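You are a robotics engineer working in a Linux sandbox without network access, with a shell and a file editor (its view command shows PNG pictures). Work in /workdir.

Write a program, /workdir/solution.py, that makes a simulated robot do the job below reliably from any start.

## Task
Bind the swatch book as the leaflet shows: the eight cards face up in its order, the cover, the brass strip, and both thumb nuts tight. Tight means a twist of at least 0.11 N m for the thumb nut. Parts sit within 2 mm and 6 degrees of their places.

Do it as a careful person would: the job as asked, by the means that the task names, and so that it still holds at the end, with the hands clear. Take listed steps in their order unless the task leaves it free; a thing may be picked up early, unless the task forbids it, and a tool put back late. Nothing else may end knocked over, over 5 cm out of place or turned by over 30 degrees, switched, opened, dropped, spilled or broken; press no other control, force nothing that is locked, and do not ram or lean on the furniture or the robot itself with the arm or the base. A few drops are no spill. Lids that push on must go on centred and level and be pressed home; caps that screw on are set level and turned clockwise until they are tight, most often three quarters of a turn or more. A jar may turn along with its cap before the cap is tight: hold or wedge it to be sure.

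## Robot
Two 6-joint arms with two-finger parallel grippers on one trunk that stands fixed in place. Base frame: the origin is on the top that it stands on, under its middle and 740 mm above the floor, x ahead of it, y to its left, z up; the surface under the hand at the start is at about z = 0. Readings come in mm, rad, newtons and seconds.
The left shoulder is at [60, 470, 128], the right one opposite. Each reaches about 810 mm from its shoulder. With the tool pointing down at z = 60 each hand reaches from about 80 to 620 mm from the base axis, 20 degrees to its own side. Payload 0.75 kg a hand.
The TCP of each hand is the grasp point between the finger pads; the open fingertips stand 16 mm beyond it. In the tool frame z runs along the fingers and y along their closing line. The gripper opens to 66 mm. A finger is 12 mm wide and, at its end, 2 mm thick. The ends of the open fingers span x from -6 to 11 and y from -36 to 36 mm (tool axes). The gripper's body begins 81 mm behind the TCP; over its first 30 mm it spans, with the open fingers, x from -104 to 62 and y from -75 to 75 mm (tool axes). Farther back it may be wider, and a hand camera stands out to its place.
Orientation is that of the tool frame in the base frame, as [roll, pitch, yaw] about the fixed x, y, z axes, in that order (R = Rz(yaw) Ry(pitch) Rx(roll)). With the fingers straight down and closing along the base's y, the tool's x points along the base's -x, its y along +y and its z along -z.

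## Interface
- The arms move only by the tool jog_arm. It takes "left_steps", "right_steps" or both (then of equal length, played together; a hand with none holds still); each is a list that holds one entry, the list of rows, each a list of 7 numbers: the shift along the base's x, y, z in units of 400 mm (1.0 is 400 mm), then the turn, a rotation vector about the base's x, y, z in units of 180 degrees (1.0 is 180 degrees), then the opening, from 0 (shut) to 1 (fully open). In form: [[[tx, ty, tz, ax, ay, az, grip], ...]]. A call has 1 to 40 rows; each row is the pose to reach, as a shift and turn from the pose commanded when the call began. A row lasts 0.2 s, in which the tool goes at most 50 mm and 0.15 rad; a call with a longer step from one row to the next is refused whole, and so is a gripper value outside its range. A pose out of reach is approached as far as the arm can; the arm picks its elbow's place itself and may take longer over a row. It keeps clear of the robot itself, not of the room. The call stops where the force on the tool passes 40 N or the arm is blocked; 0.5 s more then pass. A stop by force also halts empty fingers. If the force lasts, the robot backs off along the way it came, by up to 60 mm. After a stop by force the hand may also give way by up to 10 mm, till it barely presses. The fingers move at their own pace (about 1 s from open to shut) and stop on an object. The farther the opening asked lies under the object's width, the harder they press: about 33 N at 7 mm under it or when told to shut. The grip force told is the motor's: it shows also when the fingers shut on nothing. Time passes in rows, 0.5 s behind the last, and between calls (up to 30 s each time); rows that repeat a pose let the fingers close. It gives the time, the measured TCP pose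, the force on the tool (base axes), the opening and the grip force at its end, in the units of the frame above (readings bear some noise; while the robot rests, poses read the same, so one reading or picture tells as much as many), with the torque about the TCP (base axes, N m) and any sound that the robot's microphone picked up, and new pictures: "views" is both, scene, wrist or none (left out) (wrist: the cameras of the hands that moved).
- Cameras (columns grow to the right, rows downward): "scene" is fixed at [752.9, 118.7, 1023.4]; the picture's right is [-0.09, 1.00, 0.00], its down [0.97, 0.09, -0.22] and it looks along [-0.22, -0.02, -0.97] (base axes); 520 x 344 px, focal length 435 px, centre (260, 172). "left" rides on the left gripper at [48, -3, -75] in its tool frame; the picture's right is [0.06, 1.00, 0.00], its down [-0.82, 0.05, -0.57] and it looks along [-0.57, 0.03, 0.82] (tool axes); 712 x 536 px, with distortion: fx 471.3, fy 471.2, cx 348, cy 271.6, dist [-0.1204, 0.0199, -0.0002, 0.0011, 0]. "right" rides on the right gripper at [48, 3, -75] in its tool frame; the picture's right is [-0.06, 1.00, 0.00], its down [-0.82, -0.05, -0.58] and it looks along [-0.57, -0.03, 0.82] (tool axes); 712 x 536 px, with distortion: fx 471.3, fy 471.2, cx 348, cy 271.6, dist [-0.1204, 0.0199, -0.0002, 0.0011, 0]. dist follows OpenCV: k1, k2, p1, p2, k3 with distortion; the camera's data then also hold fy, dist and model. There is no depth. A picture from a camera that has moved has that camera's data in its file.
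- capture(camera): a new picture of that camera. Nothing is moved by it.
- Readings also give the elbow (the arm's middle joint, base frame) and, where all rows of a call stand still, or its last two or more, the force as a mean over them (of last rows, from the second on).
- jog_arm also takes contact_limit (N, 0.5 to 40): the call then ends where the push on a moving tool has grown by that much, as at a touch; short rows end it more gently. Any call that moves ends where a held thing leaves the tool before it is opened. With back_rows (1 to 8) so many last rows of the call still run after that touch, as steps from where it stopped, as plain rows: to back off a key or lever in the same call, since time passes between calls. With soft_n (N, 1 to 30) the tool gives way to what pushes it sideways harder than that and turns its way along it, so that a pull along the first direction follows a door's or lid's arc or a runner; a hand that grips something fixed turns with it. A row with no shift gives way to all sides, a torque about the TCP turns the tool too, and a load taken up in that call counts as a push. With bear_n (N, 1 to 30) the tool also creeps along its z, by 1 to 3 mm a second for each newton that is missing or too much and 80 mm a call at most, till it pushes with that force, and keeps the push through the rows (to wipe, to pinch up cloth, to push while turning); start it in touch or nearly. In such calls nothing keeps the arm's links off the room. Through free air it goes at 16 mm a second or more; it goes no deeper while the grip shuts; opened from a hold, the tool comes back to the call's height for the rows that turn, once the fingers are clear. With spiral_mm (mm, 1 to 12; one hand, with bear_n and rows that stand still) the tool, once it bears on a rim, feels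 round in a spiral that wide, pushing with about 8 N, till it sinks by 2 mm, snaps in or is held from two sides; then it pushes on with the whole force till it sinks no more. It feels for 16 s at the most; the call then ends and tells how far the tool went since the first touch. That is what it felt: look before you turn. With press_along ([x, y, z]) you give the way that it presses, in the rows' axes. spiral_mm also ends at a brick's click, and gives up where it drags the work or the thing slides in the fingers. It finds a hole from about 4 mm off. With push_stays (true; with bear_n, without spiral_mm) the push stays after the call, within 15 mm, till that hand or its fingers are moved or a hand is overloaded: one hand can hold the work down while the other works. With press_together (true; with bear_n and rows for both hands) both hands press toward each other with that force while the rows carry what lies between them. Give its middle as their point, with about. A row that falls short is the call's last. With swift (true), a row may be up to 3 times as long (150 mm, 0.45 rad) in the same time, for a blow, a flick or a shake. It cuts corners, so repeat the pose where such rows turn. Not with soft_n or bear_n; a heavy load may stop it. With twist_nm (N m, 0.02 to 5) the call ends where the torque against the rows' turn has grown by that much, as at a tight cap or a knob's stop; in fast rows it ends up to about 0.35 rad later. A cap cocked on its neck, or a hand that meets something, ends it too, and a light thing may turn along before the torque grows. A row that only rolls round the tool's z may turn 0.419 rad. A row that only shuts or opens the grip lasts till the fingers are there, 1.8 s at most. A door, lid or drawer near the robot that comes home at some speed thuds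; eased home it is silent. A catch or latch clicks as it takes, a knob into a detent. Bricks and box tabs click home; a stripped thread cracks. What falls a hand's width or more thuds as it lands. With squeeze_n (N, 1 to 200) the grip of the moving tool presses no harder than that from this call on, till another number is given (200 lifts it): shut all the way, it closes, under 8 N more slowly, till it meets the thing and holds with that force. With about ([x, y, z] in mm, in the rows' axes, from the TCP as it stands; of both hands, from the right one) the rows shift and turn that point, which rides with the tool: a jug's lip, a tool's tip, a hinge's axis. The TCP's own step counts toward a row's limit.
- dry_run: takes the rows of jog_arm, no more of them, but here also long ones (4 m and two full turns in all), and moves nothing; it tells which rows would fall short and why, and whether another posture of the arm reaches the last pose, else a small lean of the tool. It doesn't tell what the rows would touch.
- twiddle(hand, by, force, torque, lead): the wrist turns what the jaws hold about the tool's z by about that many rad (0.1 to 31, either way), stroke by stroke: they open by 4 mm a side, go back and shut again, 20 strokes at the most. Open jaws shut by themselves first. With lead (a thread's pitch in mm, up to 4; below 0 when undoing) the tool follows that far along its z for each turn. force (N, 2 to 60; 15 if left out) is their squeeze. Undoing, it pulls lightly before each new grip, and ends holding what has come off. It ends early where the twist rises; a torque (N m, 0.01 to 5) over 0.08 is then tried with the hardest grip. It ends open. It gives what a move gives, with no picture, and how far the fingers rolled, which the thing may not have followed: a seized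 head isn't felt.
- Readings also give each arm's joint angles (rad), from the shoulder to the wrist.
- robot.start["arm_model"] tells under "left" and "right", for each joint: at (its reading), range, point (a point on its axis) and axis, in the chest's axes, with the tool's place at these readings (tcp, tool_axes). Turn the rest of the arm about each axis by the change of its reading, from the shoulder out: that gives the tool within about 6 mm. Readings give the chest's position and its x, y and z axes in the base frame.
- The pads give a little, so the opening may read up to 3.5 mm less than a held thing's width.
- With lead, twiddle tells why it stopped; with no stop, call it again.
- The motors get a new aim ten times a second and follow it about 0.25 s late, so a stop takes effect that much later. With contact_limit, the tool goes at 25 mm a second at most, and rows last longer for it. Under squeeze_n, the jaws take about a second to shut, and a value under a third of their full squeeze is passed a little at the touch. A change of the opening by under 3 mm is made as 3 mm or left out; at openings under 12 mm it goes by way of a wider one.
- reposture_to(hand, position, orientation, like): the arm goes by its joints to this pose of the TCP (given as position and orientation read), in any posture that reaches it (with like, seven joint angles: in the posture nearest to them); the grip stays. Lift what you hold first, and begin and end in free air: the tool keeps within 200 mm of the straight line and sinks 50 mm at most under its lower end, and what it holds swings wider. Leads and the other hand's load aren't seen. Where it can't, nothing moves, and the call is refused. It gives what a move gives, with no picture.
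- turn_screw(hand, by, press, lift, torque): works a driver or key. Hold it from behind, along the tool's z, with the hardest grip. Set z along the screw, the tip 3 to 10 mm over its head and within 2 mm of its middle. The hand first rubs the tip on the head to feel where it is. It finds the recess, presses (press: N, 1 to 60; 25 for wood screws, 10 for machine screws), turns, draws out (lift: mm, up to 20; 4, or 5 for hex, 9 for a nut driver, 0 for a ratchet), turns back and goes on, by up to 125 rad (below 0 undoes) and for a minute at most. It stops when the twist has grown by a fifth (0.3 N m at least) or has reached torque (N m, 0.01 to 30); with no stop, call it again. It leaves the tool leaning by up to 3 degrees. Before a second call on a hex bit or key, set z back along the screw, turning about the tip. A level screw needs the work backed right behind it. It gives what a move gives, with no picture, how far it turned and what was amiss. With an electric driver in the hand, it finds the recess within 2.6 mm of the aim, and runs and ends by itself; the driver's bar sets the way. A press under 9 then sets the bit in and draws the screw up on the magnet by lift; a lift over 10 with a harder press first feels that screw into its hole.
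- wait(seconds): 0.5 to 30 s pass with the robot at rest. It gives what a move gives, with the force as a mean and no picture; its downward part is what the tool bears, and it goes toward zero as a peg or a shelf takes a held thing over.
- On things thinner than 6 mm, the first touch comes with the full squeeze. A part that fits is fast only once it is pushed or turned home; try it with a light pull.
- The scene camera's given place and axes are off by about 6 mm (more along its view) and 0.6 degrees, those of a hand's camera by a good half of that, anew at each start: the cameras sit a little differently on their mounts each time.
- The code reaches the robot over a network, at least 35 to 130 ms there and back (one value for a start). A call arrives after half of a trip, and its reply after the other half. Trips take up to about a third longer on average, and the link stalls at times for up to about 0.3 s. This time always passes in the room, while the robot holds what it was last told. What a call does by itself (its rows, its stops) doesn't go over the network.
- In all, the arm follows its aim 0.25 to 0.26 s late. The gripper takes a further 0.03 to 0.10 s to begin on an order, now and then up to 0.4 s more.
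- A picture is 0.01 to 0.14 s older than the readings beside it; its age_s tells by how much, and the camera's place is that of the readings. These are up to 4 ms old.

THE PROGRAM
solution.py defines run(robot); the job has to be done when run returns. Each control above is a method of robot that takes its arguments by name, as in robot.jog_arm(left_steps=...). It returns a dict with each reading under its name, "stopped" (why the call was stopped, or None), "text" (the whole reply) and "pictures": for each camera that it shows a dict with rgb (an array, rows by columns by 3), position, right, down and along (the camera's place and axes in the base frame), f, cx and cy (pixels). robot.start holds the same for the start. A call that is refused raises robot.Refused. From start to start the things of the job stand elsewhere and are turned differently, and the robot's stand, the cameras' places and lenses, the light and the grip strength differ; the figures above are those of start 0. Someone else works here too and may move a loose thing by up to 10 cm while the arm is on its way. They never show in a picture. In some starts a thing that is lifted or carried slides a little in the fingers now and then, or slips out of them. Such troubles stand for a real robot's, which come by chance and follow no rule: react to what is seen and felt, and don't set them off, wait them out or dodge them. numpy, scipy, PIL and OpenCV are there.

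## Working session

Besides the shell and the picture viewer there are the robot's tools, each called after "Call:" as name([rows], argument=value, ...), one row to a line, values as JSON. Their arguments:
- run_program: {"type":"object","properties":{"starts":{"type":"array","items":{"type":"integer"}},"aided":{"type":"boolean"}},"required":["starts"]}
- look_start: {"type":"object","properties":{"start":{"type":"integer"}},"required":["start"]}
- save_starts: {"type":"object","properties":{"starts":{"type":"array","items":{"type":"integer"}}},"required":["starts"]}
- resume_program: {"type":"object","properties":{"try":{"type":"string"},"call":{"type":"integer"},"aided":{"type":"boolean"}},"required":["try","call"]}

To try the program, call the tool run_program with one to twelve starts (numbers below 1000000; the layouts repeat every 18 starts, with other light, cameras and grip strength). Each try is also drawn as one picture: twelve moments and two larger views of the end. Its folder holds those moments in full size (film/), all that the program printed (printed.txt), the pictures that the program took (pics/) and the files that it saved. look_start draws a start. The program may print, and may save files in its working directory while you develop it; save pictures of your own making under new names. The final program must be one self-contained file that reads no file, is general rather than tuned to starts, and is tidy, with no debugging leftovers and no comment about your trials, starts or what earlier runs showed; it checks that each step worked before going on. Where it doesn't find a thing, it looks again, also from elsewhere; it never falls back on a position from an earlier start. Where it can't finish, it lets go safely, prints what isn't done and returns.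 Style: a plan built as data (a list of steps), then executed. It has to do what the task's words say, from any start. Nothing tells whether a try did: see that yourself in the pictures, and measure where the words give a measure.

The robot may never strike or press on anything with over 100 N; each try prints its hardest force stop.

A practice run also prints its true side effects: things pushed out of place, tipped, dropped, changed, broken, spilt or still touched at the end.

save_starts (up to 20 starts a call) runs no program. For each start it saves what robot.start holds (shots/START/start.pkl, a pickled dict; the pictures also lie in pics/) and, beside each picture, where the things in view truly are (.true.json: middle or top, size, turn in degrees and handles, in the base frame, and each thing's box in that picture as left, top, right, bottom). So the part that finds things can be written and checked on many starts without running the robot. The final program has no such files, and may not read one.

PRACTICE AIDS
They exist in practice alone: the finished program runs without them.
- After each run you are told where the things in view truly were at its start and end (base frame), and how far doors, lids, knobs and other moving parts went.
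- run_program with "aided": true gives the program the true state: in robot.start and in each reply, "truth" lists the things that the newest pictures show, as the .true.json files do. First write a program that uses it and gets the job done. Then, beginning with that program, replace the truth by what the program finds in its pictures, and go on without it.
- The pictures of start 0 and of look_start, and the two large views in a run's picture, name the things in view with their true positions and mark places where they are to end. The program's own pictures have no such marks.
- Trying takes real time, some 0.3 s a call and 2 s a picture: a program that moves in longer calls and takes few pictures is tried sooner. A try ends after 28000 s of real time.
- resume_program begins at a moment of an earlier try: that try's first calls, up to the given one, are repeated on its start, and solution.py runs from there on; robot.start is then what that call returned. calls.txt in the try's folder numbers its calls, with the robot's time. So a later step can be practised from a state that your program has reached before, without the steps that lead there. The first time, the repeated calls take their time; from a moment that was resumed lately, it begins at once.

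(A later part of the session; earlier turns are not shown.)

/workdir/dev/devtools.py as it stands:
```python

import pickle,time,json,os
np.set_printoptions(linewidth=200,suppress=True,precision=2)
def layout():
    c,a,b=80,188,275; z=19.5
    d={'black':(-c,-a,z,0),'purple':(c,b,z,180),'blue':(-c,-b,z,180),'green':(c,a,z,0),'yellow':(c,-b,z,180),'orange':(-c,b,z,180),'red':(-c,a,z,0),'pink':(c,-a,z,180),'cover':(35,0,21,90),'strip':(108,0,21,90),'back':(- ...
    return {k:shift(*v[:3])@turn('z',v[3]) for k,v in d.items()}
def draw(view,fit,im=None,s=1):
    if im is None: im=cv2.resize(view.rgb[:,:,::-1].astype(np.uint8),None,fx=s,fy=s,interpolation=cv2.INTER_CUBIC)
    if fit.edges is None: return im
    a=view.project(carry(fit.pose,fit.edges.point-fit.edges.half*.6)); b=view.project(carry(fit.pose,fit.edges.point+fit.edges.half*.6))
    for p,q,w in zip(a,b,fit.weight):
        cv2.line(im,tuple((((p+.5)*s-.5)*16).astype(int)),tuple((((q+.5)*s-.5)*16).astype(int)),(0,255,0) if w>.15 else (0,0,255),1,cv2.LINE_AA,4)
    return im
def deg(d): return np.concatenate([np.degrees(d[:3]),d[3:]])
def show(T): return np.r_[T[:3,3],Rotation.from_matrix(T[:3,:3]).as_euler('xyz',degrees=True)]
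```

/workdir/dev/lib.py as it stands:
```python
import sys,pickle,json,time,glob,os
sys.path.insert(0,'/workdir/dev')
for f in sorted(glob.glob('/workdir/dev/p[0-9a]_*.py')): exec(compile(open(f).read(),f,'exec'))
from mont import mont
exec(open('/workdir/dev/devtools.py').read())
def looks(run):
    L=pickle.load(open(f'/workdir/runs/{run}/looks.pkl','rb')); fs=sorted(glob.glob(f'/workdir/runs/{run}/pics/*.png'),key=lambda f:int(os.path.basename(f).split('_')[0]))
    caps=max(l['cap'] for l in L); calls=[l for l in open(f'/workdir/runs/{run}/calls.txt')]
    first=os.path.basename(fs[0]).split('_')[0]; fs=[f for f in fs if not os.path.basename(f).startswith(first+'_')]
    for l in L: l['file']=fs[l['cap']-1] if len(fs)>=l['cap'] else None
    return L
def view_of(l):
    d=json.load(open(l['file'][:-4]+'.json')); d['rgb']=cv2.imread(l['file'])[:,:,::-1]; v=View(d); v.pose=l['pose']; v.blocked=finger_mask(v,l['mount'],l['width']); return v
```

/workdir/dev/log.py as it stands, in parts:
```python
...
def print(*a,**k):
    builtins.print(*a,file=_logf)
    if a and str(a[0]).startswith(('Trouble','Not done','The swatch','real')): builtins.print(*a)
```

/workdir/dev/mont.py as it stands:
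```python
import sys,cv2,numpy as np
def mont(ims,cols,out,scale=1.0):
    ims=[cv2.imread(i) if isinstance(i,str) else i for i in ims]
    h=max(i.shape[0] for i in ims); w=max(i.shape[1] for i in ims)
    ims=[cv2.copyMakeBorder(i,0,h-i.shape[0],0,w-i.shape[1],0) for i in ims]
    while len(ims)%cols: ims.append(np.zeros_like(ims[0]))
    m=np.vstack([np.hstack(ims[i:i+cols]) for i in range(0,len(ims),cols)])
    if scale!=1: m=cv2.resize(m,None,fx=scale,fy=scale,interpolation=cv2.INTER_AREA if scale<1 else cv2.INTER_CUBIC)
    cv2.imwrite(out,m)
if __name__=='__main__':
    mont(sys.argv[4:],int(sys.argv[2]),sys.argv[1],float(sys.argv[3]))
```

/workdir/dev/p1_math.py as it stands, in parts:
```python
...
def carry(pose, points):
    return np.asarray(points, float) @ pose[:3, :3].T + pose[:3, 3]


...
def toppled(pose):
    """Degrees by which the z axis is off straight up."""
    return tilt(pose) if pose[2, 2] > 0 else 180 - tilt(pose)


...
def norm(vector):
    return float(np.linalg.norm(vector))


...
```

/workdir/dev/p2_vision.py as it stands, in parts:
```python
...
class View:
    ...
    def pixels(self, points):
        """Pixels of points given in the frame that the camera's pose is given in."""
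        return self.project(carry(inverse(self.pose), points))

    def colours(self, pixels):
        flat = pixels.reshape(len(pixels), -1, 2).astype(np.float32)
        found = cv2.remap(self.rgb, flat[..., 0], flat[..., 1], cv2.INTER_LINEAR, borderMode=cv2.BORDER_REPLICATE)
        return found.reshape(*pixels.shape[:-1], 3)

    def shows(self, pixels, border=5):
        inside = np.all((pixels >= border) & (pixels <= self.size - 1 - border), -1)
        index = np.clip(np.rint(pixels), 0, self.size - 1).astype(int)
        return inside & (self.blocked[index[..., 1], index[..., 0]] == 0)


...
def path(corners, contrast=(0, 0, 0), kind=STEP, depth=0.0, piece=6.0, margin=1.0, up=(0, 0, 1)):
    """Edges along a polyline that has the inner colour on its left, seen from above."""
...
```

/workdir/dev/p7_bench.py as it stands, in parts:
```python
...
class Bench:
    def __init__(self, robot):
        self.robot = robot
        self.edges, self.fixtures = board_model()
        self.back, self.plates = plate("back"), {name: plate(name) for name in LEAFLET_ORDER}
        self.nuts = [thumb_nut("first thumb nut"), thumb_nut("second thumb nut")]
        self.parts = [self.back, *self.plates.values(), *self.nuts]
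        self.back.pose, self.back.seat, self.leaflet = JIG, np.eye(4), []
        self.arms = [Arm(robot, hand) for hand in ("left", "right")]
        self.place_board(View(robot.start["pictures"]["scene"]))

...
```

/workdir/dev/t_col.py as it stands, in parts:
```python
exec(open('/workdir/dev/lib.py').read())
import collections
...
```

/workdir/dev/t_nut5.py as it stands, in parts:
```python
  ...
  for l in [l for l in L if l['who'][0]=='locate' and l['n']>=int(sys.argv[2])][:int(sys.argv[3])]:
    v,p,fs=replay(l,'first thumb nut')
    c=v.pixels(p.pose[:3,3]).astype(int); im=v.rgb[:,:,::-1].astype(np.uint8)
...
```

View /tmp/m.png

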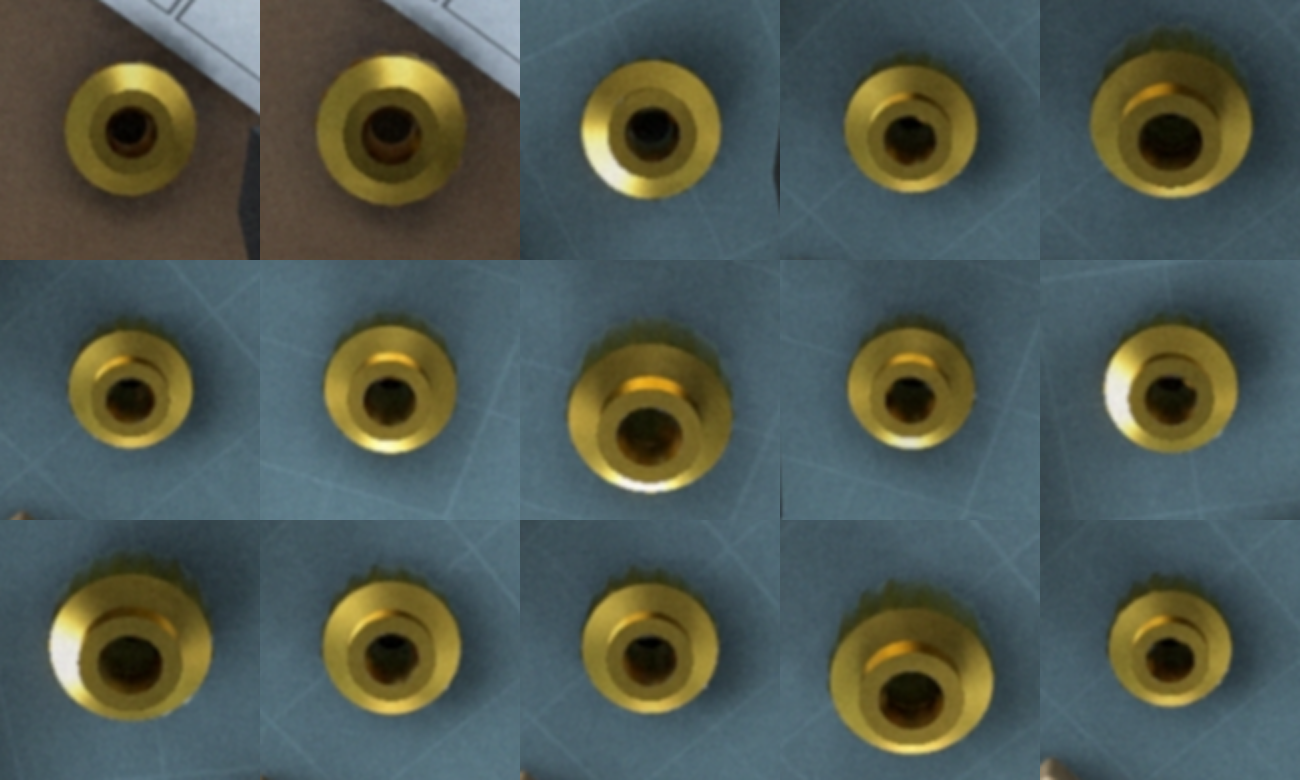

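```bash
cd /workdir/dev; cat > t_nut6.py <<'EOF'
exec(open('/workdir/dev/lib.py').read())
out=[]; ims=[]
ring=np.array([(r*math.cos(a),r*math.sin(a),0) for r in (4.3,5.5,6.7,7.9) for a in np.arange(24)*math.pi/12])
for run in sorted(os.path.basename(d) for d in glob.glob('/workdir/runs/03[0-48]_*')):
    try: L=looks(run)
    except Exception as e: continue
    row=[]
    for i,l in enumerate(L[:-1]):
        if l['file'] is None or l['who'][0]!='locate': continue
        nxt=L[i+1]['parts']
        for n in ('first thumb nut','second thumb nut'):
            A,B=l['parts'][n][0],nxt[n][0]
            if A is None or B is None or norm((A-B)[:3,3])==0 or norm((A-B)[:2,3])>12 or toppled(B)>6: continue
            v=view_of(l); px=v.pixels(carry(B,ring)); ok=v.shows(px)
            if ok.sum()<40: continue
            c=np.log(v.colours(px)[ok].mean(1)+10); r=np.ptp(np.percentile(c,(5,95)))
            row.append('%.2f'%r); cc=v.pixels(B[:3,3])
            ims.append((r,run,cv2.resize(cv2.getRectSubPix(v.rgb[:,:,::-1].astype(np.uint8),(110,110),tuple(map(float,cc))),None,fx=1,fy=1)))
    print(run,' '.join(row))
ims.sort(key=lambda t:t[0]); sel=[t for t in ims if t[0]>0.12][:66]
T=[]
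for r,run,im in sel: cv2.putText(im,'%.2f'%r,(2,12),0,.45,(255,255,255),1); T.append(im)
while len(T)%11: T.append(T[0]*0)
cv2.imwrite('/tmp/m.png',np.vstack([np.hstack(T[i:i+11]) for i in range(0,len(T),11)]))
EOF
python3 t_nut6.py
```

```text
030_start20 
030_start22 
030_start23 0.11 0.22 0.04 0.06 0.08 0.11 0.13
030_start24 0.14 0.16 0.13 0.11 0.11 0.09 0.15
030_start25 0.09 0.23 0.11 0.19 0.12 0.13 0.15
030_start27 0.09 0.20 0.13 0.25 0.23 0.09 0.18
031_start1 
031_start12 
032_start1 0.06 0.03 0.12 0.09 0.21 0.05 0.09 0.31 0.13 0.18 0.20
032_start12 
032_start14 0.13 0.17 0.22 0.25 0.13 0.13 1.27 1.16 1.01 1.21 1.23 1.16 1.17 1.02
032_start21 
032_start23 0.09 0.20
032_start24 0.14 0.16 1.20 1.13 1.29 1.02 1.13 1.00 1.11 0.30 0.10 0.14 0.12 0.14 0.19 0.11 0.16
033_start20 0.09 0.22 0.14 0.20
033_start22 0.04 0.03 0.09 0.08 0.11 0.09 0.13
033_start27 0.09 0.19 0.15 0.21 0.09 0.19
034_start12 0.15 0.20 0.24 0.23 1.32 1.06 0.95 0.15 0.18 0.21
034_start14 
034_start21 0.07 0.11 0.13 0.24 0.09 0.17 0.10 0.10 0.10 0.17
034_start23 0.12 0.22 0.13 0.17 0.07 0.10 0.12 0.16 0.14 0.14 0.16
038_start2 0.15 0.18 1.01 1.17 1.18 1.07 1.14 1.14 1.02 1.34 1.68 0.94 1.12 1.26 1.04 0.90 1.40 1.76 1.24 1.09 1.17 1.23 0.96 1.01 1.03 1.45 1.35 1.58 1.73 1.02 1.13 1.50 1.63 1.36 1.35 1.09 1.06 1.32 1.34 1.27 1.14 1.44 1.64 1.13 1.28 1.17 1.19
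038_start3 
038_start5 0.16 0.15 0.09 0.06 0.19 0.21 0.20 0.09 0.18 0.08 0.13
038_start8 
```

View /tmp/m.png

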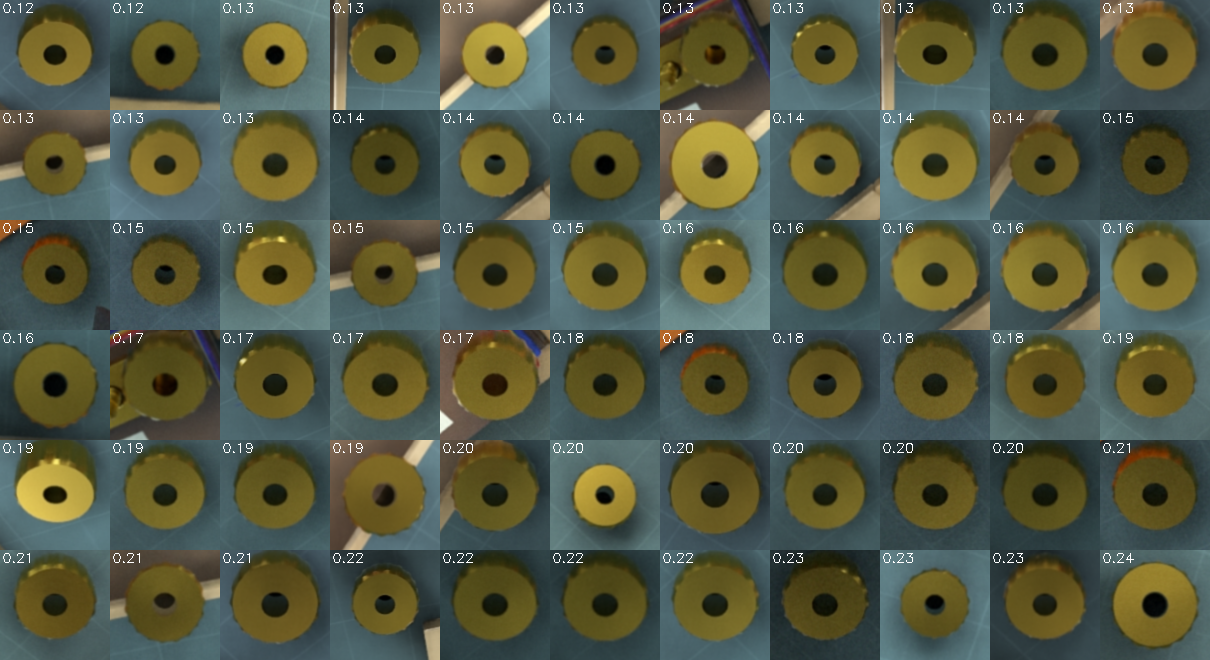

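```bash
cd /workdir/dev; wc -l p[0-9a]_*.py; cat p1_math.py p2_*.py p3_*.py
```

```text
  126 p1_math.py
  257 p2_vision.py
  219 p3_model.py
   61 p4_kin.py
  253 p5_arm.py
  160 p6_survey.py
  291 p7_bench.py
  238 p8_route.py
  294 p9_skills.py
   81 pa_plan.py
 1980 total
import itertools
import math
from dataclasses import dataclass, field

import cv2
import numpy as np
from numpy.linalg import inv as inverse
from scipy.optimize import linprog
from scipy.spatial.transform import Rotation


# ---------------------------------------------------------------------------
# Rigid transforms (4 x 4, millimetres)
# ---------------------------------------------------------------------------

def frame(rotation=None, origin=(0, 0, 0)):
    pose = np.eye(4)
    if rotation is not None:
        pose[:3, :3] = rotation
    pose[:3, 3] = origin
    return pose


def framed(axes, origin):
    """The pose with these three axes, squared up."""
    return frame(Rotation.from_matrix(np.array(axes, float).T).as_matrix(), origin)


def shift(x=0.0, y=0.0, z=0.0):
    return frame(origin=(x, y, z))


def turn(axis, degrees):
    return frame(Rotation.from_euler(axis, degrees, degrees=True).as_matrix())


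def twist(step):
    """The pose made of a rotation vector and a shift."""
    return frame(Rotation.from_rotvec(step[:3]).as_matrix(), step[3:])


def untwist(pose):
    return np.concatenate([Rotation.from_matrix(pose[:3, :3]).as_rotvec(), pose[:3, 3]])


def carry(pose, points):
    return np.asarray(points, float) @ pose[:3, :3].T + pose[:3, 3]


def gap(pose, goal):
    """Turn and shift from pose to goal, in the axes that both are given in."""
    spin = Rotation.from_matrix(goal[:3, :3] @ pose[:3, :3].T).as_rotvec()
    return np.concatenate([spin, goal[:3, 3] - pose[:3, 3]])


def displaced(pose, step):
    return frame(Rotation.from_rotvec(step[:3]).as_matrix() @ pose[:3, :3], pose[:3, 3] + step[3:])


def heading(pose):
    return math.degrees(math.atan2(pose[1, 0], pose[0, 0]))


def tilt(pose):
    """Degrees by which the z axis is off the vertical, be it up or down."""
    return math.degrees(math.acos(min(abs(pose[2, 2]), 1.0)))


def toppled(pose):
    """Degrees by which the z axis is off straight up."""
    return tilt(pose) if pose[2, 2] > 0 else 180 - tilt(pose)


def alike(pose, other, degrees, millimetres):
    apart = gap(pose, other)
    return norm(apart[:3]) < math.radians(degrees) and norm(apart[3:]) < millimetres


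def raised(pose, by):
    return shift(z=by) @ pose


def spread(degrees, millimetres):
    """Standard deviations of a pose: three angles, then three lengths."""
    return np.concatenate([np.radians(np.broadcast_to(degrees, 3)), np.broadcast_to(millimetres, 3)])


def ramp(value, low, high):
    return np.clip((value - low) / (high - low), 0.0, 1.0)


def norm(vector):
    return float(np.linalg.norm(vector))


def grid(half_x, half_y, step, z=0.0):
    """Points of a level plane, rows along x and columns along y, symmetric about the origin."""
    x, y = np.meshgrid(*(step * np.arange(-(half // step), half // step + 1) for half in (half_x, half_y)), indexing="ij")
    return np.stack([x, y, np.full(x.shape, z)], -1).astype(float)


def within(points, half, margin=0.0):
    return np.all(np.abs(points[..., :2]) < np.add(half[:2], margin), -1)


def covered(points, boxes, margin):
    return np.any([within(carry(inverse(pose), points), half, margin) for pose, half in boxes], 0)


def heights(points, boxes):
    """How high the tops of the boxes reach at the places of these points."""
    tops = np.zeros(len(points))
    for pose, half in boxes:
        top = pose @ shift(z=half[2])
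        z = top[2, 3] - (points[:, :2] - top[:2, 3]) @ top[:2, 2] / max(top[2, 2], 0.3)
        over = within(carry(inverse(top), np.column_stack([points[:, :2], z])), half)
        tops = np.where(over, np.maximum(tops, z), tops)
    return tops


def least_gap(balls, boxes):
    """The room between balls (x, y, z, radius) and boxes (pose of the middle, half sizes); below 0 they overlap."""
    backs, halves = inverse(np.array([pose for pose, _ in boxes])), np.array([half for _, half in boxes])
    beyond = np.abs(balls[:, :3] @ backs[:, :3, :3].transpose(0, 2, 1) + backs[:, None, :3, 3]) - halves[:, None]
    distance = np.linalg.norm(beyond.clip(min=0), axis=2) + beyond.max(2).clip(max=0)
    return float(np.min(distance - balls[:, 3]))


# ---------------------------------------------------------------------------
# Pictures, and fitting edge models to them
# ---------------------------------------------------------------------------

class View:
    """One picture with its lens and its camera's pose."""

    def __init__(self, picture):
        self.rgb = cv2.GaussianBlur(np.asarray(picture["rgb"], np.float32), (0, 0), 0.6)
        self.size = np.array(self.rgb.shape[1::-1])
        self.focal = np.array([picture["f"], picture.get("fy", picture["f"])], float)
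        self.centre = np.array([picture["cx"], picture["cy"]], float) - 0.5
        self.distortion = np.asarray(picture.get("dist", np.zeros(5)), float)
        self.pose = framed([picture["right"], picture["down"], picture["along"]], picture["position"])
        self.blocked = np.zeros(self.rgb.shape[:2], np.uint8)

    def project(self, points):
        """Pixels of points given in the camera's frame."""
        depth = np.maximum(points[..., 2], 1.0)
        x, y = np.clip(points[..., 0] / depth, -3, 3), np.clip(points[..., 1] / depth, -3, 3)
        k1, k2, p1, p2, k3 = self.distortion
        r2 = x * x + y * y
        radial = 1 + r2 * (k1 + r2 * (k2 + r2 * k3))
        u = x * radial + 2 * p1 * x * y + p2 * (r2 + 2 * x * x)
        v = y * radial + p1 * (r2 + 2 * y * y) + 2 * p2 * x * y
        return np.stack([u, v], -1) * self.focal + self.centre

    def pixels(self, points):
        """Pixels of points given in the frame that the camera's pose is given in."""
        return self.project(carry(inverse(self.pose), points))

    def colours(self, pixels):
        flat = pixels.reshape(len(pixels), -1, 2).astype(np.float32)
        found = cv2.remap(self.rgb, flat[..., 0], flat[..., 1], cv2.INTER_LINEAR, borderMode=cv2.BORDER_REPLICATE)
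        return found.reshape(*pixels.shape[:-1], 3)

    def shows(self, pixels, border=5):
        inside = np.all((pixels >= border) & (pixels <= self.size - 1 - border), -1)
        index = np.clip(np.rint(pixels), 0, self.size - 1).astype(int)
        return inside & (self.blocked[index[..., 1], index[..., 0]] == 0)


@dataclass
class Edges:
    """Short pieces of edge: where they are, and what colour step is expected across them."""
    point: np.ndarray
    half: np.ndarray        # half of the piece, along the edge
    out: np.ndarray         # across the edge, from the inner colour to the outer
    contrast: np.ndarray    # log of inner over outer colour
    kind: np.ndarray
    depth: np.ndarray       # height of the side face under the edge

    def __add__(self, other):
        return Edges(*(np.concatenate(pair) for pair in zip(vars(self).values(), vars(other).values())))

    def __getitem__(self, chosen):
        return Edges(*(column[chosen] for column in vars(self).values()))

    def __len__(self):
        return len(self.point)

    def at(self, pose):
        axes = pose[:3, :3].T
        return Edges(carry(pose, self.point), self.half @ axes, self.out @ axes, self.contrast, self.kind, self.depth)


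# A step between known colours; a rim that shows against anything; a thin bright line;
# the rim of a block, of use only where its side is hidden; the rim of a hole.
STEP, RIM, LINE, BLOCK, HOLE = range(5)


def contrast_of(inner, outer):
    return np.log(np.asarray(inner, float) + 10) - np.log(np.asarray(outer, float) + 10)


def path(corners, contrast=(0, 0, 0), kind=STEP, depth=0.0, piece=6.0, margin=1.0, up=(0, 0, 1)):
    """Edges along a polyline that has the inner colour on its left, seen from above."""
    corners = np.asarray(corners, float)
    points, halves, outs = [], [], []
    for start, end in zip(corners, corners[1:]):
        length = norm(end - start)
        along = (end - start) / length
        count = max(1, round((length - 2 * margin) / piece))
        size = (length - 2 * margin) / count
        points += [start + along * (margin + size * (i + 0.5)) for i in range(count)]
        halves += [along * size * 0.45] * count
        outs += [np.cross(along, up)] * count
    count = len(points)
    return Edges(np.array(points), np.array(halves), np.array(outs), np.tile(np.asarray(contrast, float), (count, 1)),
                 np.full(count, kind), np.full(count, float(depth)))


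def rectangle(xs, ys, z, contrast, **style):
    (x0, x1), (y0, y1) = sorted(xs), sorted(ys)
    return path([(x0, y0, z), (x1, y0, z), (x1, y1, z), (x0, y1, z), (x0, y0, z)], contrast, **style)


def circle(x, y, z, radius, contrast, count=12, **style):
    angles = np.linspace(0, 2 * math.pi, count + 1)
    reach = radius / math.cos(math.pi / count) ** 0.67
    corners = np.column_stack([x + reach * np.cos(angles), y + reach * np.sin(angles), np.full(count + 1, z)])
    return path(corners, contrast, piece=99.0, margin=0.0, **style)


def behind_boxes(points, eye, boxes):
    """Which points are hidden from the eye by boxes, each given as (pose of its middle, half sizes)."""
    hidden = np.zeros(len(points), bool)
    for pose, half in boxes:
        back = inverse(pose)
        start = carry(back, eye)
        ray = carry(back, points) - start
        ray[np.abs(ray) < 1e-9] = 1e-9
        first, second = (-np.asarray(half) - start) / ray, (np.asarray(half) - start) / ray
        enter, leave = np.minimum(first, second).max(1), np.maximum(first, second).min(1)
        hidden |= (enter < leave) & (leave > 0) & ((1 - enter) * np.linalg.norm(ray, axis=1) > 1.5)
    return hidden


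def visible_edges(view, edges, pose, boxes):
    """The pieces that the camera sees when the model has this pose in the camera's frame."""
    eye = inverse(pose)[:3, 3]
    facing = np.sum(edges.out * (eye - edges.point), 1) > 0
    edges = edges[~(facing & (edges.kind == BLOCK)) & ~(~facing & (edges.kind == HOLE))]
    facing = np.sum(edges.out * (eye - edges.point), 1) > 0
    edges.point = edges.point - np.outer(edges.depth * facing, (0, 0, 1))
    sight = edges.point - eye
    plane = np.cross(sight, edges.half)
    across = np.abs(np.sum(plane * edges.out, 1)) / np.linalg.norm(plane, axis=1) / np.linalg.norm(sight, axis=1)
    seen = (edges.kind != LINE) | (across * view.focal[0] > 1.2)
    for end in (edges.point - edges.half, edges.point + edges.half):
        local = carry(pose, end)
        seen &= (local[:, 2] > 15) & view.shows(view.project(local))
        seen &= ~behind_boxes(end, eye, boxes)
    return edges[seen]


def edge_evidence(view, edges, pose, reach):
    """Searches across each piece. Gives its pixel, its normal, and per pixel of offset a score and a fine offset."""
    pixel = view.project(carry(pose, edges.point))
    along = view.project(carry(pose, edges.point + edges.half)) - pixel
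    normal = np.column_stack([along[:, 1], -along[:, 0]])
    normal /= np.maximum(np.linalg.norm(normal, axis=1, keepdims=True), 1e-9)
    outward = view.project(carry(pose, edges.point + edges.out)) - pixel
    normal *= np.where(np.sum(normal * outward, 1) < 0, -1, 1)[:, None]

    pad = 6
    offsets = np.arange(-reach - pad, reach + pad + 1)
    across = pixel[:, None] + offsets[None, :, None] * normal[:, None]
    profile = view.colours(across[:, :, None] + np.linspace(-1, 1, 7)[:, None] * along[:, None, None]).mean(2)

    def near(by):
        return profile[:, pad - 1 + by:profile.shape[1] - pad + 1 + by]

    inner, outer = (near(-2) + near(-3)) / 2, (near(2) + near(3)) / 2
    step = np.log(inner + 10) - np.log(outer + 10)
    step -= 0.4 * step.mean(2, keepdims=True)
    wanted = edges.contrast - 0.4 * edges.contrast.mean(1, keepdims=True)
    size, wanted_size = np.linalg.norm(step, axis=2), np.linalg.norm(wanted, axis=1)[:, None]
    likeness = np.sum(step * wanted[:, None], 2) / np.maximum(size * wanted_size, 1e-6)
    score = ramp(likeness, 0.45, 0.8) * ramp(size, 0.05, np.clip(0.3 * wanted_size, 0.12, 0.3))
    score = np.where((edges.kind == RIM)[:, None], np.maximum(score, 0.5 * ramp(size, 0.08, 0.3)), score)
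    strength = np.linalg.norm(near(-1) - near(1), axis=2)

    lines = edges.kind == LINE
    if lines.any():
        left, right = (near(-4) + near(-5))[lines] / 2, (near(4) + near(5))[lines] / 2
        level = (left + right).mean(2) / 2 + 10
        ridge = ((near(-1) + 2 * near(0) + near(1))[lines].mean(2) / 4 + 10) / level - 1
        even = np.abs(left - right).max(2) / level
        teal = np.log((left + right)[..., 1] + 20) - np.log((left + right)[..., 0] + 20)
        score[lines] = (0.6 * ramp(ridge - even / 3, 0.008, 0.028) * ramp(ridge, 0.25, 0.15)
                        * ramp(even, 0.16, 0.08) * ramp(teal, 0.05, 0.11))
        strength[lines] = ridge

    before, middle, after = strength[:, :-2], strength[:, 1:-1], strength[:, 2:]
    peak = (middle > before) & (middle >= after)
    fine = np.clip(0.5 * (before - after) / np.minimum(before - 2 * middle + after, -1e-9), -0.5, 0.5)
    score = score[:, 1:-1] * peak * view.shows(across[:, pad:-pad], 3)
    return pixel, normal, score, offsets[pad:-pad] + fine


def sensitivity(view, points, normal, pose, pivot):
    """Pixels that each piece moves across itself per unit of turn and shift in the pivot's frame."""
    local = carry(inverse(pivot) @ pose, points)
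    base = view.project(carry(pivot, local))
    units = [1e-4] * 3 + [1e-2] * 3
    moved = [view.project(carry(pivot @ twist(np.eye(6)[i] * units[i]), local)) for i in range(6)]
    return np.column_stack([np.sum((moved[i] - base) * normal, 1) / units[i] for i in range(6)])


def best_step(score, slopes, sigma, reach, offset):
    """The small motion that lays most pieces on edges: a random search that narrows."""
    chance = np.random.default_rng(1)
    rows = np.arange(len(score))[None] * (score.shape[1] + 2)
    pixels = np.sqrt(np.mean((slopes * sigma) ** 2, 0))
    blur = max(2.0, reach / 9)
    steps = chance.normal(size=(4000, 6)) * sigma * chance.uniform(0.2, 1.3, (4000, 1))
    while True:
        kernel = np.exp(-0.5 * (np.arange(-round(2.5 * blur), round(2.5 * blur) + 1) / blur) ** 2)
        wide = cv2.filter2D(score.astype(np.float32), -1, kernel[None].astype(np.float32), borderType=cv2.BORDER_CONSTANT)
        wide = np.minimum(wide, score.max(1, keepdims=True))
        wide = np.pad(wide - wide.mean(1, keepdims=True), ((0, 0), (1, 1))).astype(np.float32).ravel()
        index = np.clip(np.rint(steps @ slopes.T) + reach + 1, 0, 2 * reach + 2).astype(np.int32)
        merit = wide[index + rows].sum(1) - 0.3 * np.sum(((steps + offset) / sigma) ** 2, 1)
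        best = steps[np.argsort(-merit)[:60]]
        if blur < 1.6:
            return best[0]
        scatter = np.minimum(0.5 * sigma, 0.7 * blur / np.maximum(pixels, 1e-9) * sigma)
        information = slopes.T @ slopes / len(slopes) / (0.6 * blur) ** 2 + np.diag(1 / (0.4 * sigma) ** 2)
        loose = chance.normal(size=(720, 6)) @ inverse(np.linalg.cholesky(information))
        tight = chance.normal(size=(720, 6)) * scatter
        steps = np.concatenate([best, np.tile(best, (12, 1)) + loose, np.tile(best, (12, 1)) + tight])
        blur *= 0.75


@dataclass
class Fit:
    pose: np.ndarray        # of the model, in the camera's frame
    covariance: np.ndarray  # of turn and shift in the pivot's frame
    found: float            # pieces that lie on an edge
    share: float            # their share of the pieces in view
    merit: float = -math.inf    # for comparing fits: clear edges count for it, missing ones against it
    edges: Edges = None
    weight: np.ndarray = None

    @property
    def good(self):
        return self.share > 0.65 and self.found >= 14


def fit_edges(view, edges, guess, pivot, sigma, boxes=(), reach=40):
    """Lays a model on the picture. The guess is off by about sigma, in the pivot's frame (both in the camera's)."""
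    pose, covariance = guess, np.diag(sigma ** 2)
    searches = [size for size in (reach, reach // 2) if size > 8]
    for size in searches + [6, 4, 3, 3]:
        seen = visible_edges(view, edges, pose, boxes)
        if len(seen) < 6:
            return Fit(guess, np.diag(sigma ** 2), 0.0, 0.0)
        _, normal, score, offsets = edge_evidence(view, seen, pose, size)
        slopes = sensitivity(view, seen.point, normal, pose, pivot)
        moved = untwist(inverse(pivot) @ pose @ inverse(guess) @ pivot)
        if size in searches:
            step = best_step(score, slopes, sigma, size, moved)
        else:
            choice = np.argmax(score * np.exp(-0.5 * (offsets / (0.6 * size)) ** 2), 1)
            rows = np.arange(len(seen))
            miss, trust = offsets[rows, choice], score[rows, choice]
            step = np.zeros(6)
            for limit in (1.2 * size, 0.8 * size, 0.6 * size):
                weight = trust * np.clip(1 - ((miss - slopes @ step) / limit) ** 2, 0, 1) ** 2
                covariance = inverse((slopes.T * weight) @ slopes + np.diag(1 / sigma ** 2))
                step = covariance @ ((slopes.T * weight) @ miss - moved / sigma ** 2)
        pose = pivot @ twist(step) @ inverse(pivot) @ pose
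    found = float(np.sum(weight > 0.15))
    return Fit(pose, covariance, found, found / len(seen), weight.sum() - 0.3 * len(seen), seen, weight)


# ---------------------------------------------------------------------------
# The kit. The board's frame lies on the table under its middle, x across it
# from the jig to the rails. A part's frame lies in the middle of its upper
# face; on a plate x runs along it and y toward its holes.
# ---------------------------------------------------------------------------

MAT, WOOD, TABLE, WHITE, DARK = (79, 99, 104), (180, 152, 115), (143, 116, 93), (240, 242, 248), (25, 30, 32)
BROWN, BRASS, SHINY_BRASS = (116, 94, 83), (139, 117, 47), (190, 160, 65)
RUBBER, DULL = (45, 47, 55), (75, 80, 60)
CARD_COLOURS = {"black": (56, 63, 73), "purple": (118, 79, 207), "blue": (68, 106, 242), "green": (55, 164, 100),
                "yellow": (252, 233, 70), "orange": (249, 153, 72), "red": (214, 72, 76), "pink": (250, 153, 214)}
LEAFLET_ORDER = ["black", "purple", "blue", "green", "yellow", "orange", "red", "pink", "cover", "strip"]

MAT_HALF, MAT_Z, REST_Z = (150.86, 315.9), 9.4, 17.0
BOARD_HALF = (155.0, 320.0)
JIG = shift(-75, 0, REST_Z) @ turn("z", 90)
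CARD_RESTS = [shift(x, side * y, REST_Z) for x in (-80, 80) for side in (-1, 1) for y in (188, 275)]
HOLE_X, HOLE_Y, POST_HEIGHT, THREAD_START, PITCH = 40.0, 18.0, 38.4, 32.6, 0.8
NUT_SIZE, NUT_MIDDLE = (20.0, 20.0, 13.0), shift(z=-4.5)
NUT_DRUMS = [(9.85, 0.0, -9.0), (6.0, -9.0, -13.0)]     # head and collar: radius, top, bottom
LEAFLET_SIZE, LEAFLET_SLOPE = (297.0, 420.0), 63.2
LABEL, SWATCH, TITLE = ((-58.2, 58.2), (-21.2, 5.2)), ((22.2, 53.3), (-16.9, 0.75)), ((-40.2, 40.2), (-20.2, 2.1))


def board_model():
    """The edges that are fixed to the board, and the boxes that stand on it."""
    wood = contrast_of(WOOD, MAT)
    edges = rectangle((-MAT_HALF[0], MAT_HALF[0]), (-MAT_HALF[1], MAT_HALF[1]), MAT_Z - 0.3, -wood, piece=10.0)
    for x in np.arange(-138.78, 148, 20):
        edges += path([(x, -312, MAT_Z), (x, 312, MAT_Z)], kind=LINE, piece=12.0)
    for y in np.arange(-303.84, 313, 20):
        edges += path([(-147, y, MAT_Z), (147, y, MAT_Z)], kind=LINE, piece=12.0)
    boxes = []
    for side in (-1, 1):
        for end in (-1, 1):
            corner = [(29.5, 45.1), (38.9, 45.1), (38.9, 77.0), (8.2, 77.0), (8.2, 67.5)]
            corner = [(JIG[0, 3] + side * x, end * y, 14.8) for x, y in corner][::side * end]
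            edges += path(corner, wood, kind=BLOCK, piece=4.0, margin=1.5)
            boxes.append((shift(JIG[0, 3] + side * 34, end * 61, 12), (5, 16, 3)))
            boxes.append((shift(JIG[0, 3] + side * 23.5, end * 72, 12), (15.5, 5, 3)))
        edges += rectangle((3.5, 124.7), (side * 21.1, side * 28.9), REST_Z, wood, kind=BLOCK, piece=5.0, margin=1.5)
        boxes.append((shift(64, side * 25, 13), (61, 4, 4)))
        for rest in CARD_RESTS:
            edges += rectangle((side * 26, side * 34), (-20, 20), 0, wood, kind=BLOCK, piece=5.0, margin=1.5).at(rest)
            boxes.append((rest @ shift(side * 30, 0, -4), (4, 20, 4)))
    return edges, boxes


def post_edges(eye, above):
    """The outlines of the back's two posts from a height upward, as they look from a point of the back's frame."""
    pieces = []
    for x in (-HOLE_X, HOLE_X):
        sight = np.array([x, HOLE_Y, POST_HEIGHT]) - eye
        away, slant = math.atan2(sight[1], sight[0]), norm(sight[:2]) / abs(sight[2])
        for side in (-1, 1):
            out = np.array([math.cos(away + side * math.pi / 2), math.sin(away + side * math.pi / 2), 0])
            for z in np.arange(POST_HEIGHT - 4, above + 1, -max(2.0, 1 / max(slant, 0.01))):
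                pieces.append(((x, HOLE_Y, z) + out * (2.5 if z > POST_HEIGHT - 11.5 else 2.2), (0, 0, 0.9), out))
        for angle in np.radians(np.arange(-80, 81, 20)):
            out = np.array([math.cos(away + angle), math.sin(away + angle), 0])
            radius, z = (1.3, POST_HEIGHT) if 3 * slant * math.cos(angle) > 1.2 else (2.5, POST_HEIGHT - 3)
            pieces.append(((x, HOLE_Y, z) + out * radius, np.cross((0, 0, 0.3), out), out))
    count = len(pieces)
    return Edges(*map(np.array, zip(*pieces)), np.tile(contrast_of(BRASS, MAT), (count, 1)), np.full(count, RIM), np.zeros(count))


@dataclass(eq=False)
class Part:
    name: str
    size: tuple
    colour: tuple
    edges: Edges
    pose: np.ndarray = None     # on the board, where it was last seen
    seat: np.ndarray = None     # on the back, once it has been put there
    missed: list = field(default_factory=list)      # poses of a hand that did not get it
    tight: bool = False

    @property
    def is_nut(self):
        return self.size == NUT_SIZE

    def box(self, pose=None):
        pose = self.pose if pose is None else pose
        if self.is_nut and toppled(pose) > 10:
            return shift(*(pose @ NUT_MIDDLE)[:3, 3]), np.full(3, 10.0)
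        return pose @ shift(z=-self.size[2] / 2), np.array(self.size) / 2

    def underside(self, step=15.0):
        """The points on which it may come to rest."""
        if self.is_nut:
            return np.array([(radius * math.cos(angle), radius * math.sin(angle), z) for radius, *ends in NUT_DRUMS
                             for z in ends for angle in np.arange(12) * math.pi / 6])
        sides = [np.linspace(1.5 - size / 2, size / 2 - 1.5, 1 + math.ceil(size / step)) for size in self.size[:2]]
        return np.array(list(itertools.product(*sides, [-self.size[2]])))

    def resting(self, place, boxes):
        """The pose in which it lies lowest on the boxes, face up, at about this place."""
        level = shift(*place[:2, 3])
        if self.is_nut:
            return raised(level, heights(carry(level, grid(4, 4, 4).reshape(-1, 3)), boxes).max() + self.size[2])
        level, points = level @ turn("z", heading(place)), self.underside(4.0)
        plane = linprog((0, 0, 1), -np.column_stack([points[:, :2], np.ones(len(points))]),
                        -heights(carry(level, points), boxes), bounds=[(-1, 1), (-1, 1), (None, None)]).x
        pitch, roll = np.degrees(np.arctan(plane[:2]))
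        return raised(level, plane[2]) @ turn("x", roll) @ turn("y", -pitch) @ shift(z=self.size[2])

    def tipped(self, ground, toward, by):
        """The pose of a nut that rests on a point of the ground, tipped toward a heading by so many degrees."""
        way = turn("z", toward) @ turn("y", by) @ inverse(NUT_MIDDLE)
        return shift(*ground) @ raised(way, -carry(way, self.underside())[:, 2].min())


def plate(name):
    colour = CARD_COLOURS.get(name, BRASS if name == "strip" else BROWN)
    size = {"back": (134, 58, 8.0), "cover": (130, 54, 4.0), "strip": (130, 16, 4.0)}.get(name, (130, 54, 2.4))
    edges = rectangle((-size[0] / 2, size[0] / 2), (-size[1] / 2, size[1] / 2), 0, contrast_of(colour, MAT),
                      kind=RIM, depth=size[2], piece=5.0)
    printed = contrast_of(WHITE, colour)
    if name == "cover":
        edges += rectangle(*TITLE, 0, printed, piece=4.0)
    if name in CARD_COLOURS:
        edges += rectangle(*LABEL, 0, printed, piece=4.0) + rectangle(*SWATCH, 0, -printed, piece=4.0, margin=3.0)
    if name not in ("black", "back"):
        for x in (-HOLE_X, HOLE_X):
            edges += circle(x, 0 if name == "strip" else HOLE_Y, 0, 3.2, contrast_of(DARK, colour), kind=HOLE)
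    return Part(name, size, colour, edges)


def nut_hole(kind):
    return circle(0, 0, 0, 2.85, contrast_of((40, 30, 15), BRASS), count=16, kind=kind)


def nut_rim(z, radius, count=32):
    return circle(0, 0, z, radius, contrast_of(SHINY_BRASS, DULL), count=count, kind=RIM)


def thumb_nut(name):
    return Part(name, NUT_SIZE, BRASS, nut_rim(0, 9.27) + nut_hole(RIM))


def nut_outline(eye):
    """All edges of a nut that are seen from a point of its own frame."""
    sight = eye / norm(eye)
    edges = nut_rim(0, 9.27) + nut_rim(-9, 9.4) + nut_rim(-13, 5.7, 20)
    if abs(sight[2]) > 0.25:
        edges += nut_hole(STEP).at(shift(z=-NUT_SIZE[2] * (sight[2] < 0)))
    if abs(sight[2]) < 0.9:
        for side, (radius, *ends) in itertools.product((-1, 1), NUT_DRUMS):
            out = np.cross(sight, (0, 0, side)) / norm(sight[:2])
            edges += path([out * radius + (0, 0, z) for z in ends], contrast_of(SHINY_BRASS, DULL), kind=RIM, piece=2.0,
                          up=np.cross(out, (0, 0, -1)))
    rays = edges.point[:, None] + np.arange(0.5, 20, 0.5)[:, None] * sight
    radii, z = np.linalg.norm(rays[..., :2], axis=-1), rays[..., 2]
    return edges[~np.any([(radii < radius - 0.3) & (z < top) & (z > bottom) for radius, top, bottom in NUT_DRUMS], (0, 2))]


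# ---------------------------------------------------------------------------
# The hand, in the tool's frame
# ---------------------------------------------------------------------------

FULL_OPENING = 66.0
TIP_CORNERS = np.array([(7.2, 0, 16.25), (-1.9, 0, 16.25)])
MOUNTS = {"left": twist(np.r_[np.radians([-28.072, -26.445, 83.608]), 47.986, -2.845, -74.185]),
          "right": twist(np.r_[np.radians([-26.834, -28.531, 90.198]), 48.028, 2.871, -74.510])}


def on_finger(points, side, width):
    """Points given outward from a pad, on the finger of that side."""
    return (np.asarray(points, float) + (0, width / 2, 0)) * (1, side, 1)


def finger_edges(width):
    lines = [(TIP_CORNERS, (0.12, 0.88), 6, (0, -1, 0)),
             ([TIP_CORNERS[1], (-20.17, 5.09, -33.6)], (0.03, 1.05), 24, (0, -1, 0)),
             ([(8.07, 1.81, 16.25), (15.95, 19.52, -23.6)], (0.03, 0.8), 16, (1, 0, 0))]
    pieces = []
    for side in (-1, 1):
        for ends, (first, last), count, out in lines:
            start, end = on_finger(ends, side, width)
            places = np.linspace(first, last, 2 * count + 1)[1::2]
            rows = [(end - start) * (last - first) / count * 0.45, np.multiply(out, (1, side, 1)),
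                    contrast_of(RUBBER, (100, 110, 115))]
            pieces.append(Edges(start + np.outer(places, end - start), *(np.tile(row, (count, 1)) for row in rows),
                                np.full(count, RIM), np.zeros(count)))
    return sum(pieces[1:], pieces[0])


def finger_mask(view, mount, width):
    hull = [(8, 0, 16.5), (-2, 0, 16.5), (-22, 5, -36), (-22, 40, -50), (16, 19.5, -23.6), (20, 60, -40), (8.5, 2, 16.5)]
    mask = np.zeros_like(view.blocked)
    for side in (-1, 1):
        pixels = view.project(carry(inverse(mount), on_finger(hull, side, width)))
        cv2.fillConvexPoly(mask, cv2.convexHull(pixels.astype(np.int32)), 1)
    return cv2.dilate(mask, np.ones((7, 7), np.uint8))


def hand_balls(*widths):
    """Balls that cover the hand with its fingers at these openings."""
    finger = np.array([(x, y, 16.25 - 50 * up, 0.5 + 5 * up) for up in (0, 0.1, 0.25, 0.5, 0.8, 1.1, 1.5)
                       for x in np.linspace(-1.9 - 18 * up, 7.2 + 10 * up, 3) for y in (5 * up, 1.8 + 22 * up)])
    fingers = [np.column_stack([on_finger(finger[:, :3], side, width), finger[:, 3]]) for side in (-1, 1) for width in widths]
    rail = [(x, y, -86, 20) for x in (-12, 12) for y in np.linspace(-60, 60, 7)]
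    block = [(x, y, z, 27) for x, z in ((-95, -112), (-75, -122)) for y in (-12, 12)]
    return np.vstack(fingers + rail + block + [(52, 0, -83, 18), (35, 0, -85, 12), (-12, 0, -115, 38), (-10, 0, -155, 42)])


def finger_balls(*widths):
    balls = hand_balls(*widths)
    return balls[balls[:, 2] > -60]


def as_balls(points, radius=0.0):
    return np.column_stack([points, np.full(len(points), radius)])


def balls_at(pose, balls):
    return np.column_stack([carry(pose, balls[:, :3]), balls[:, 3]])
```

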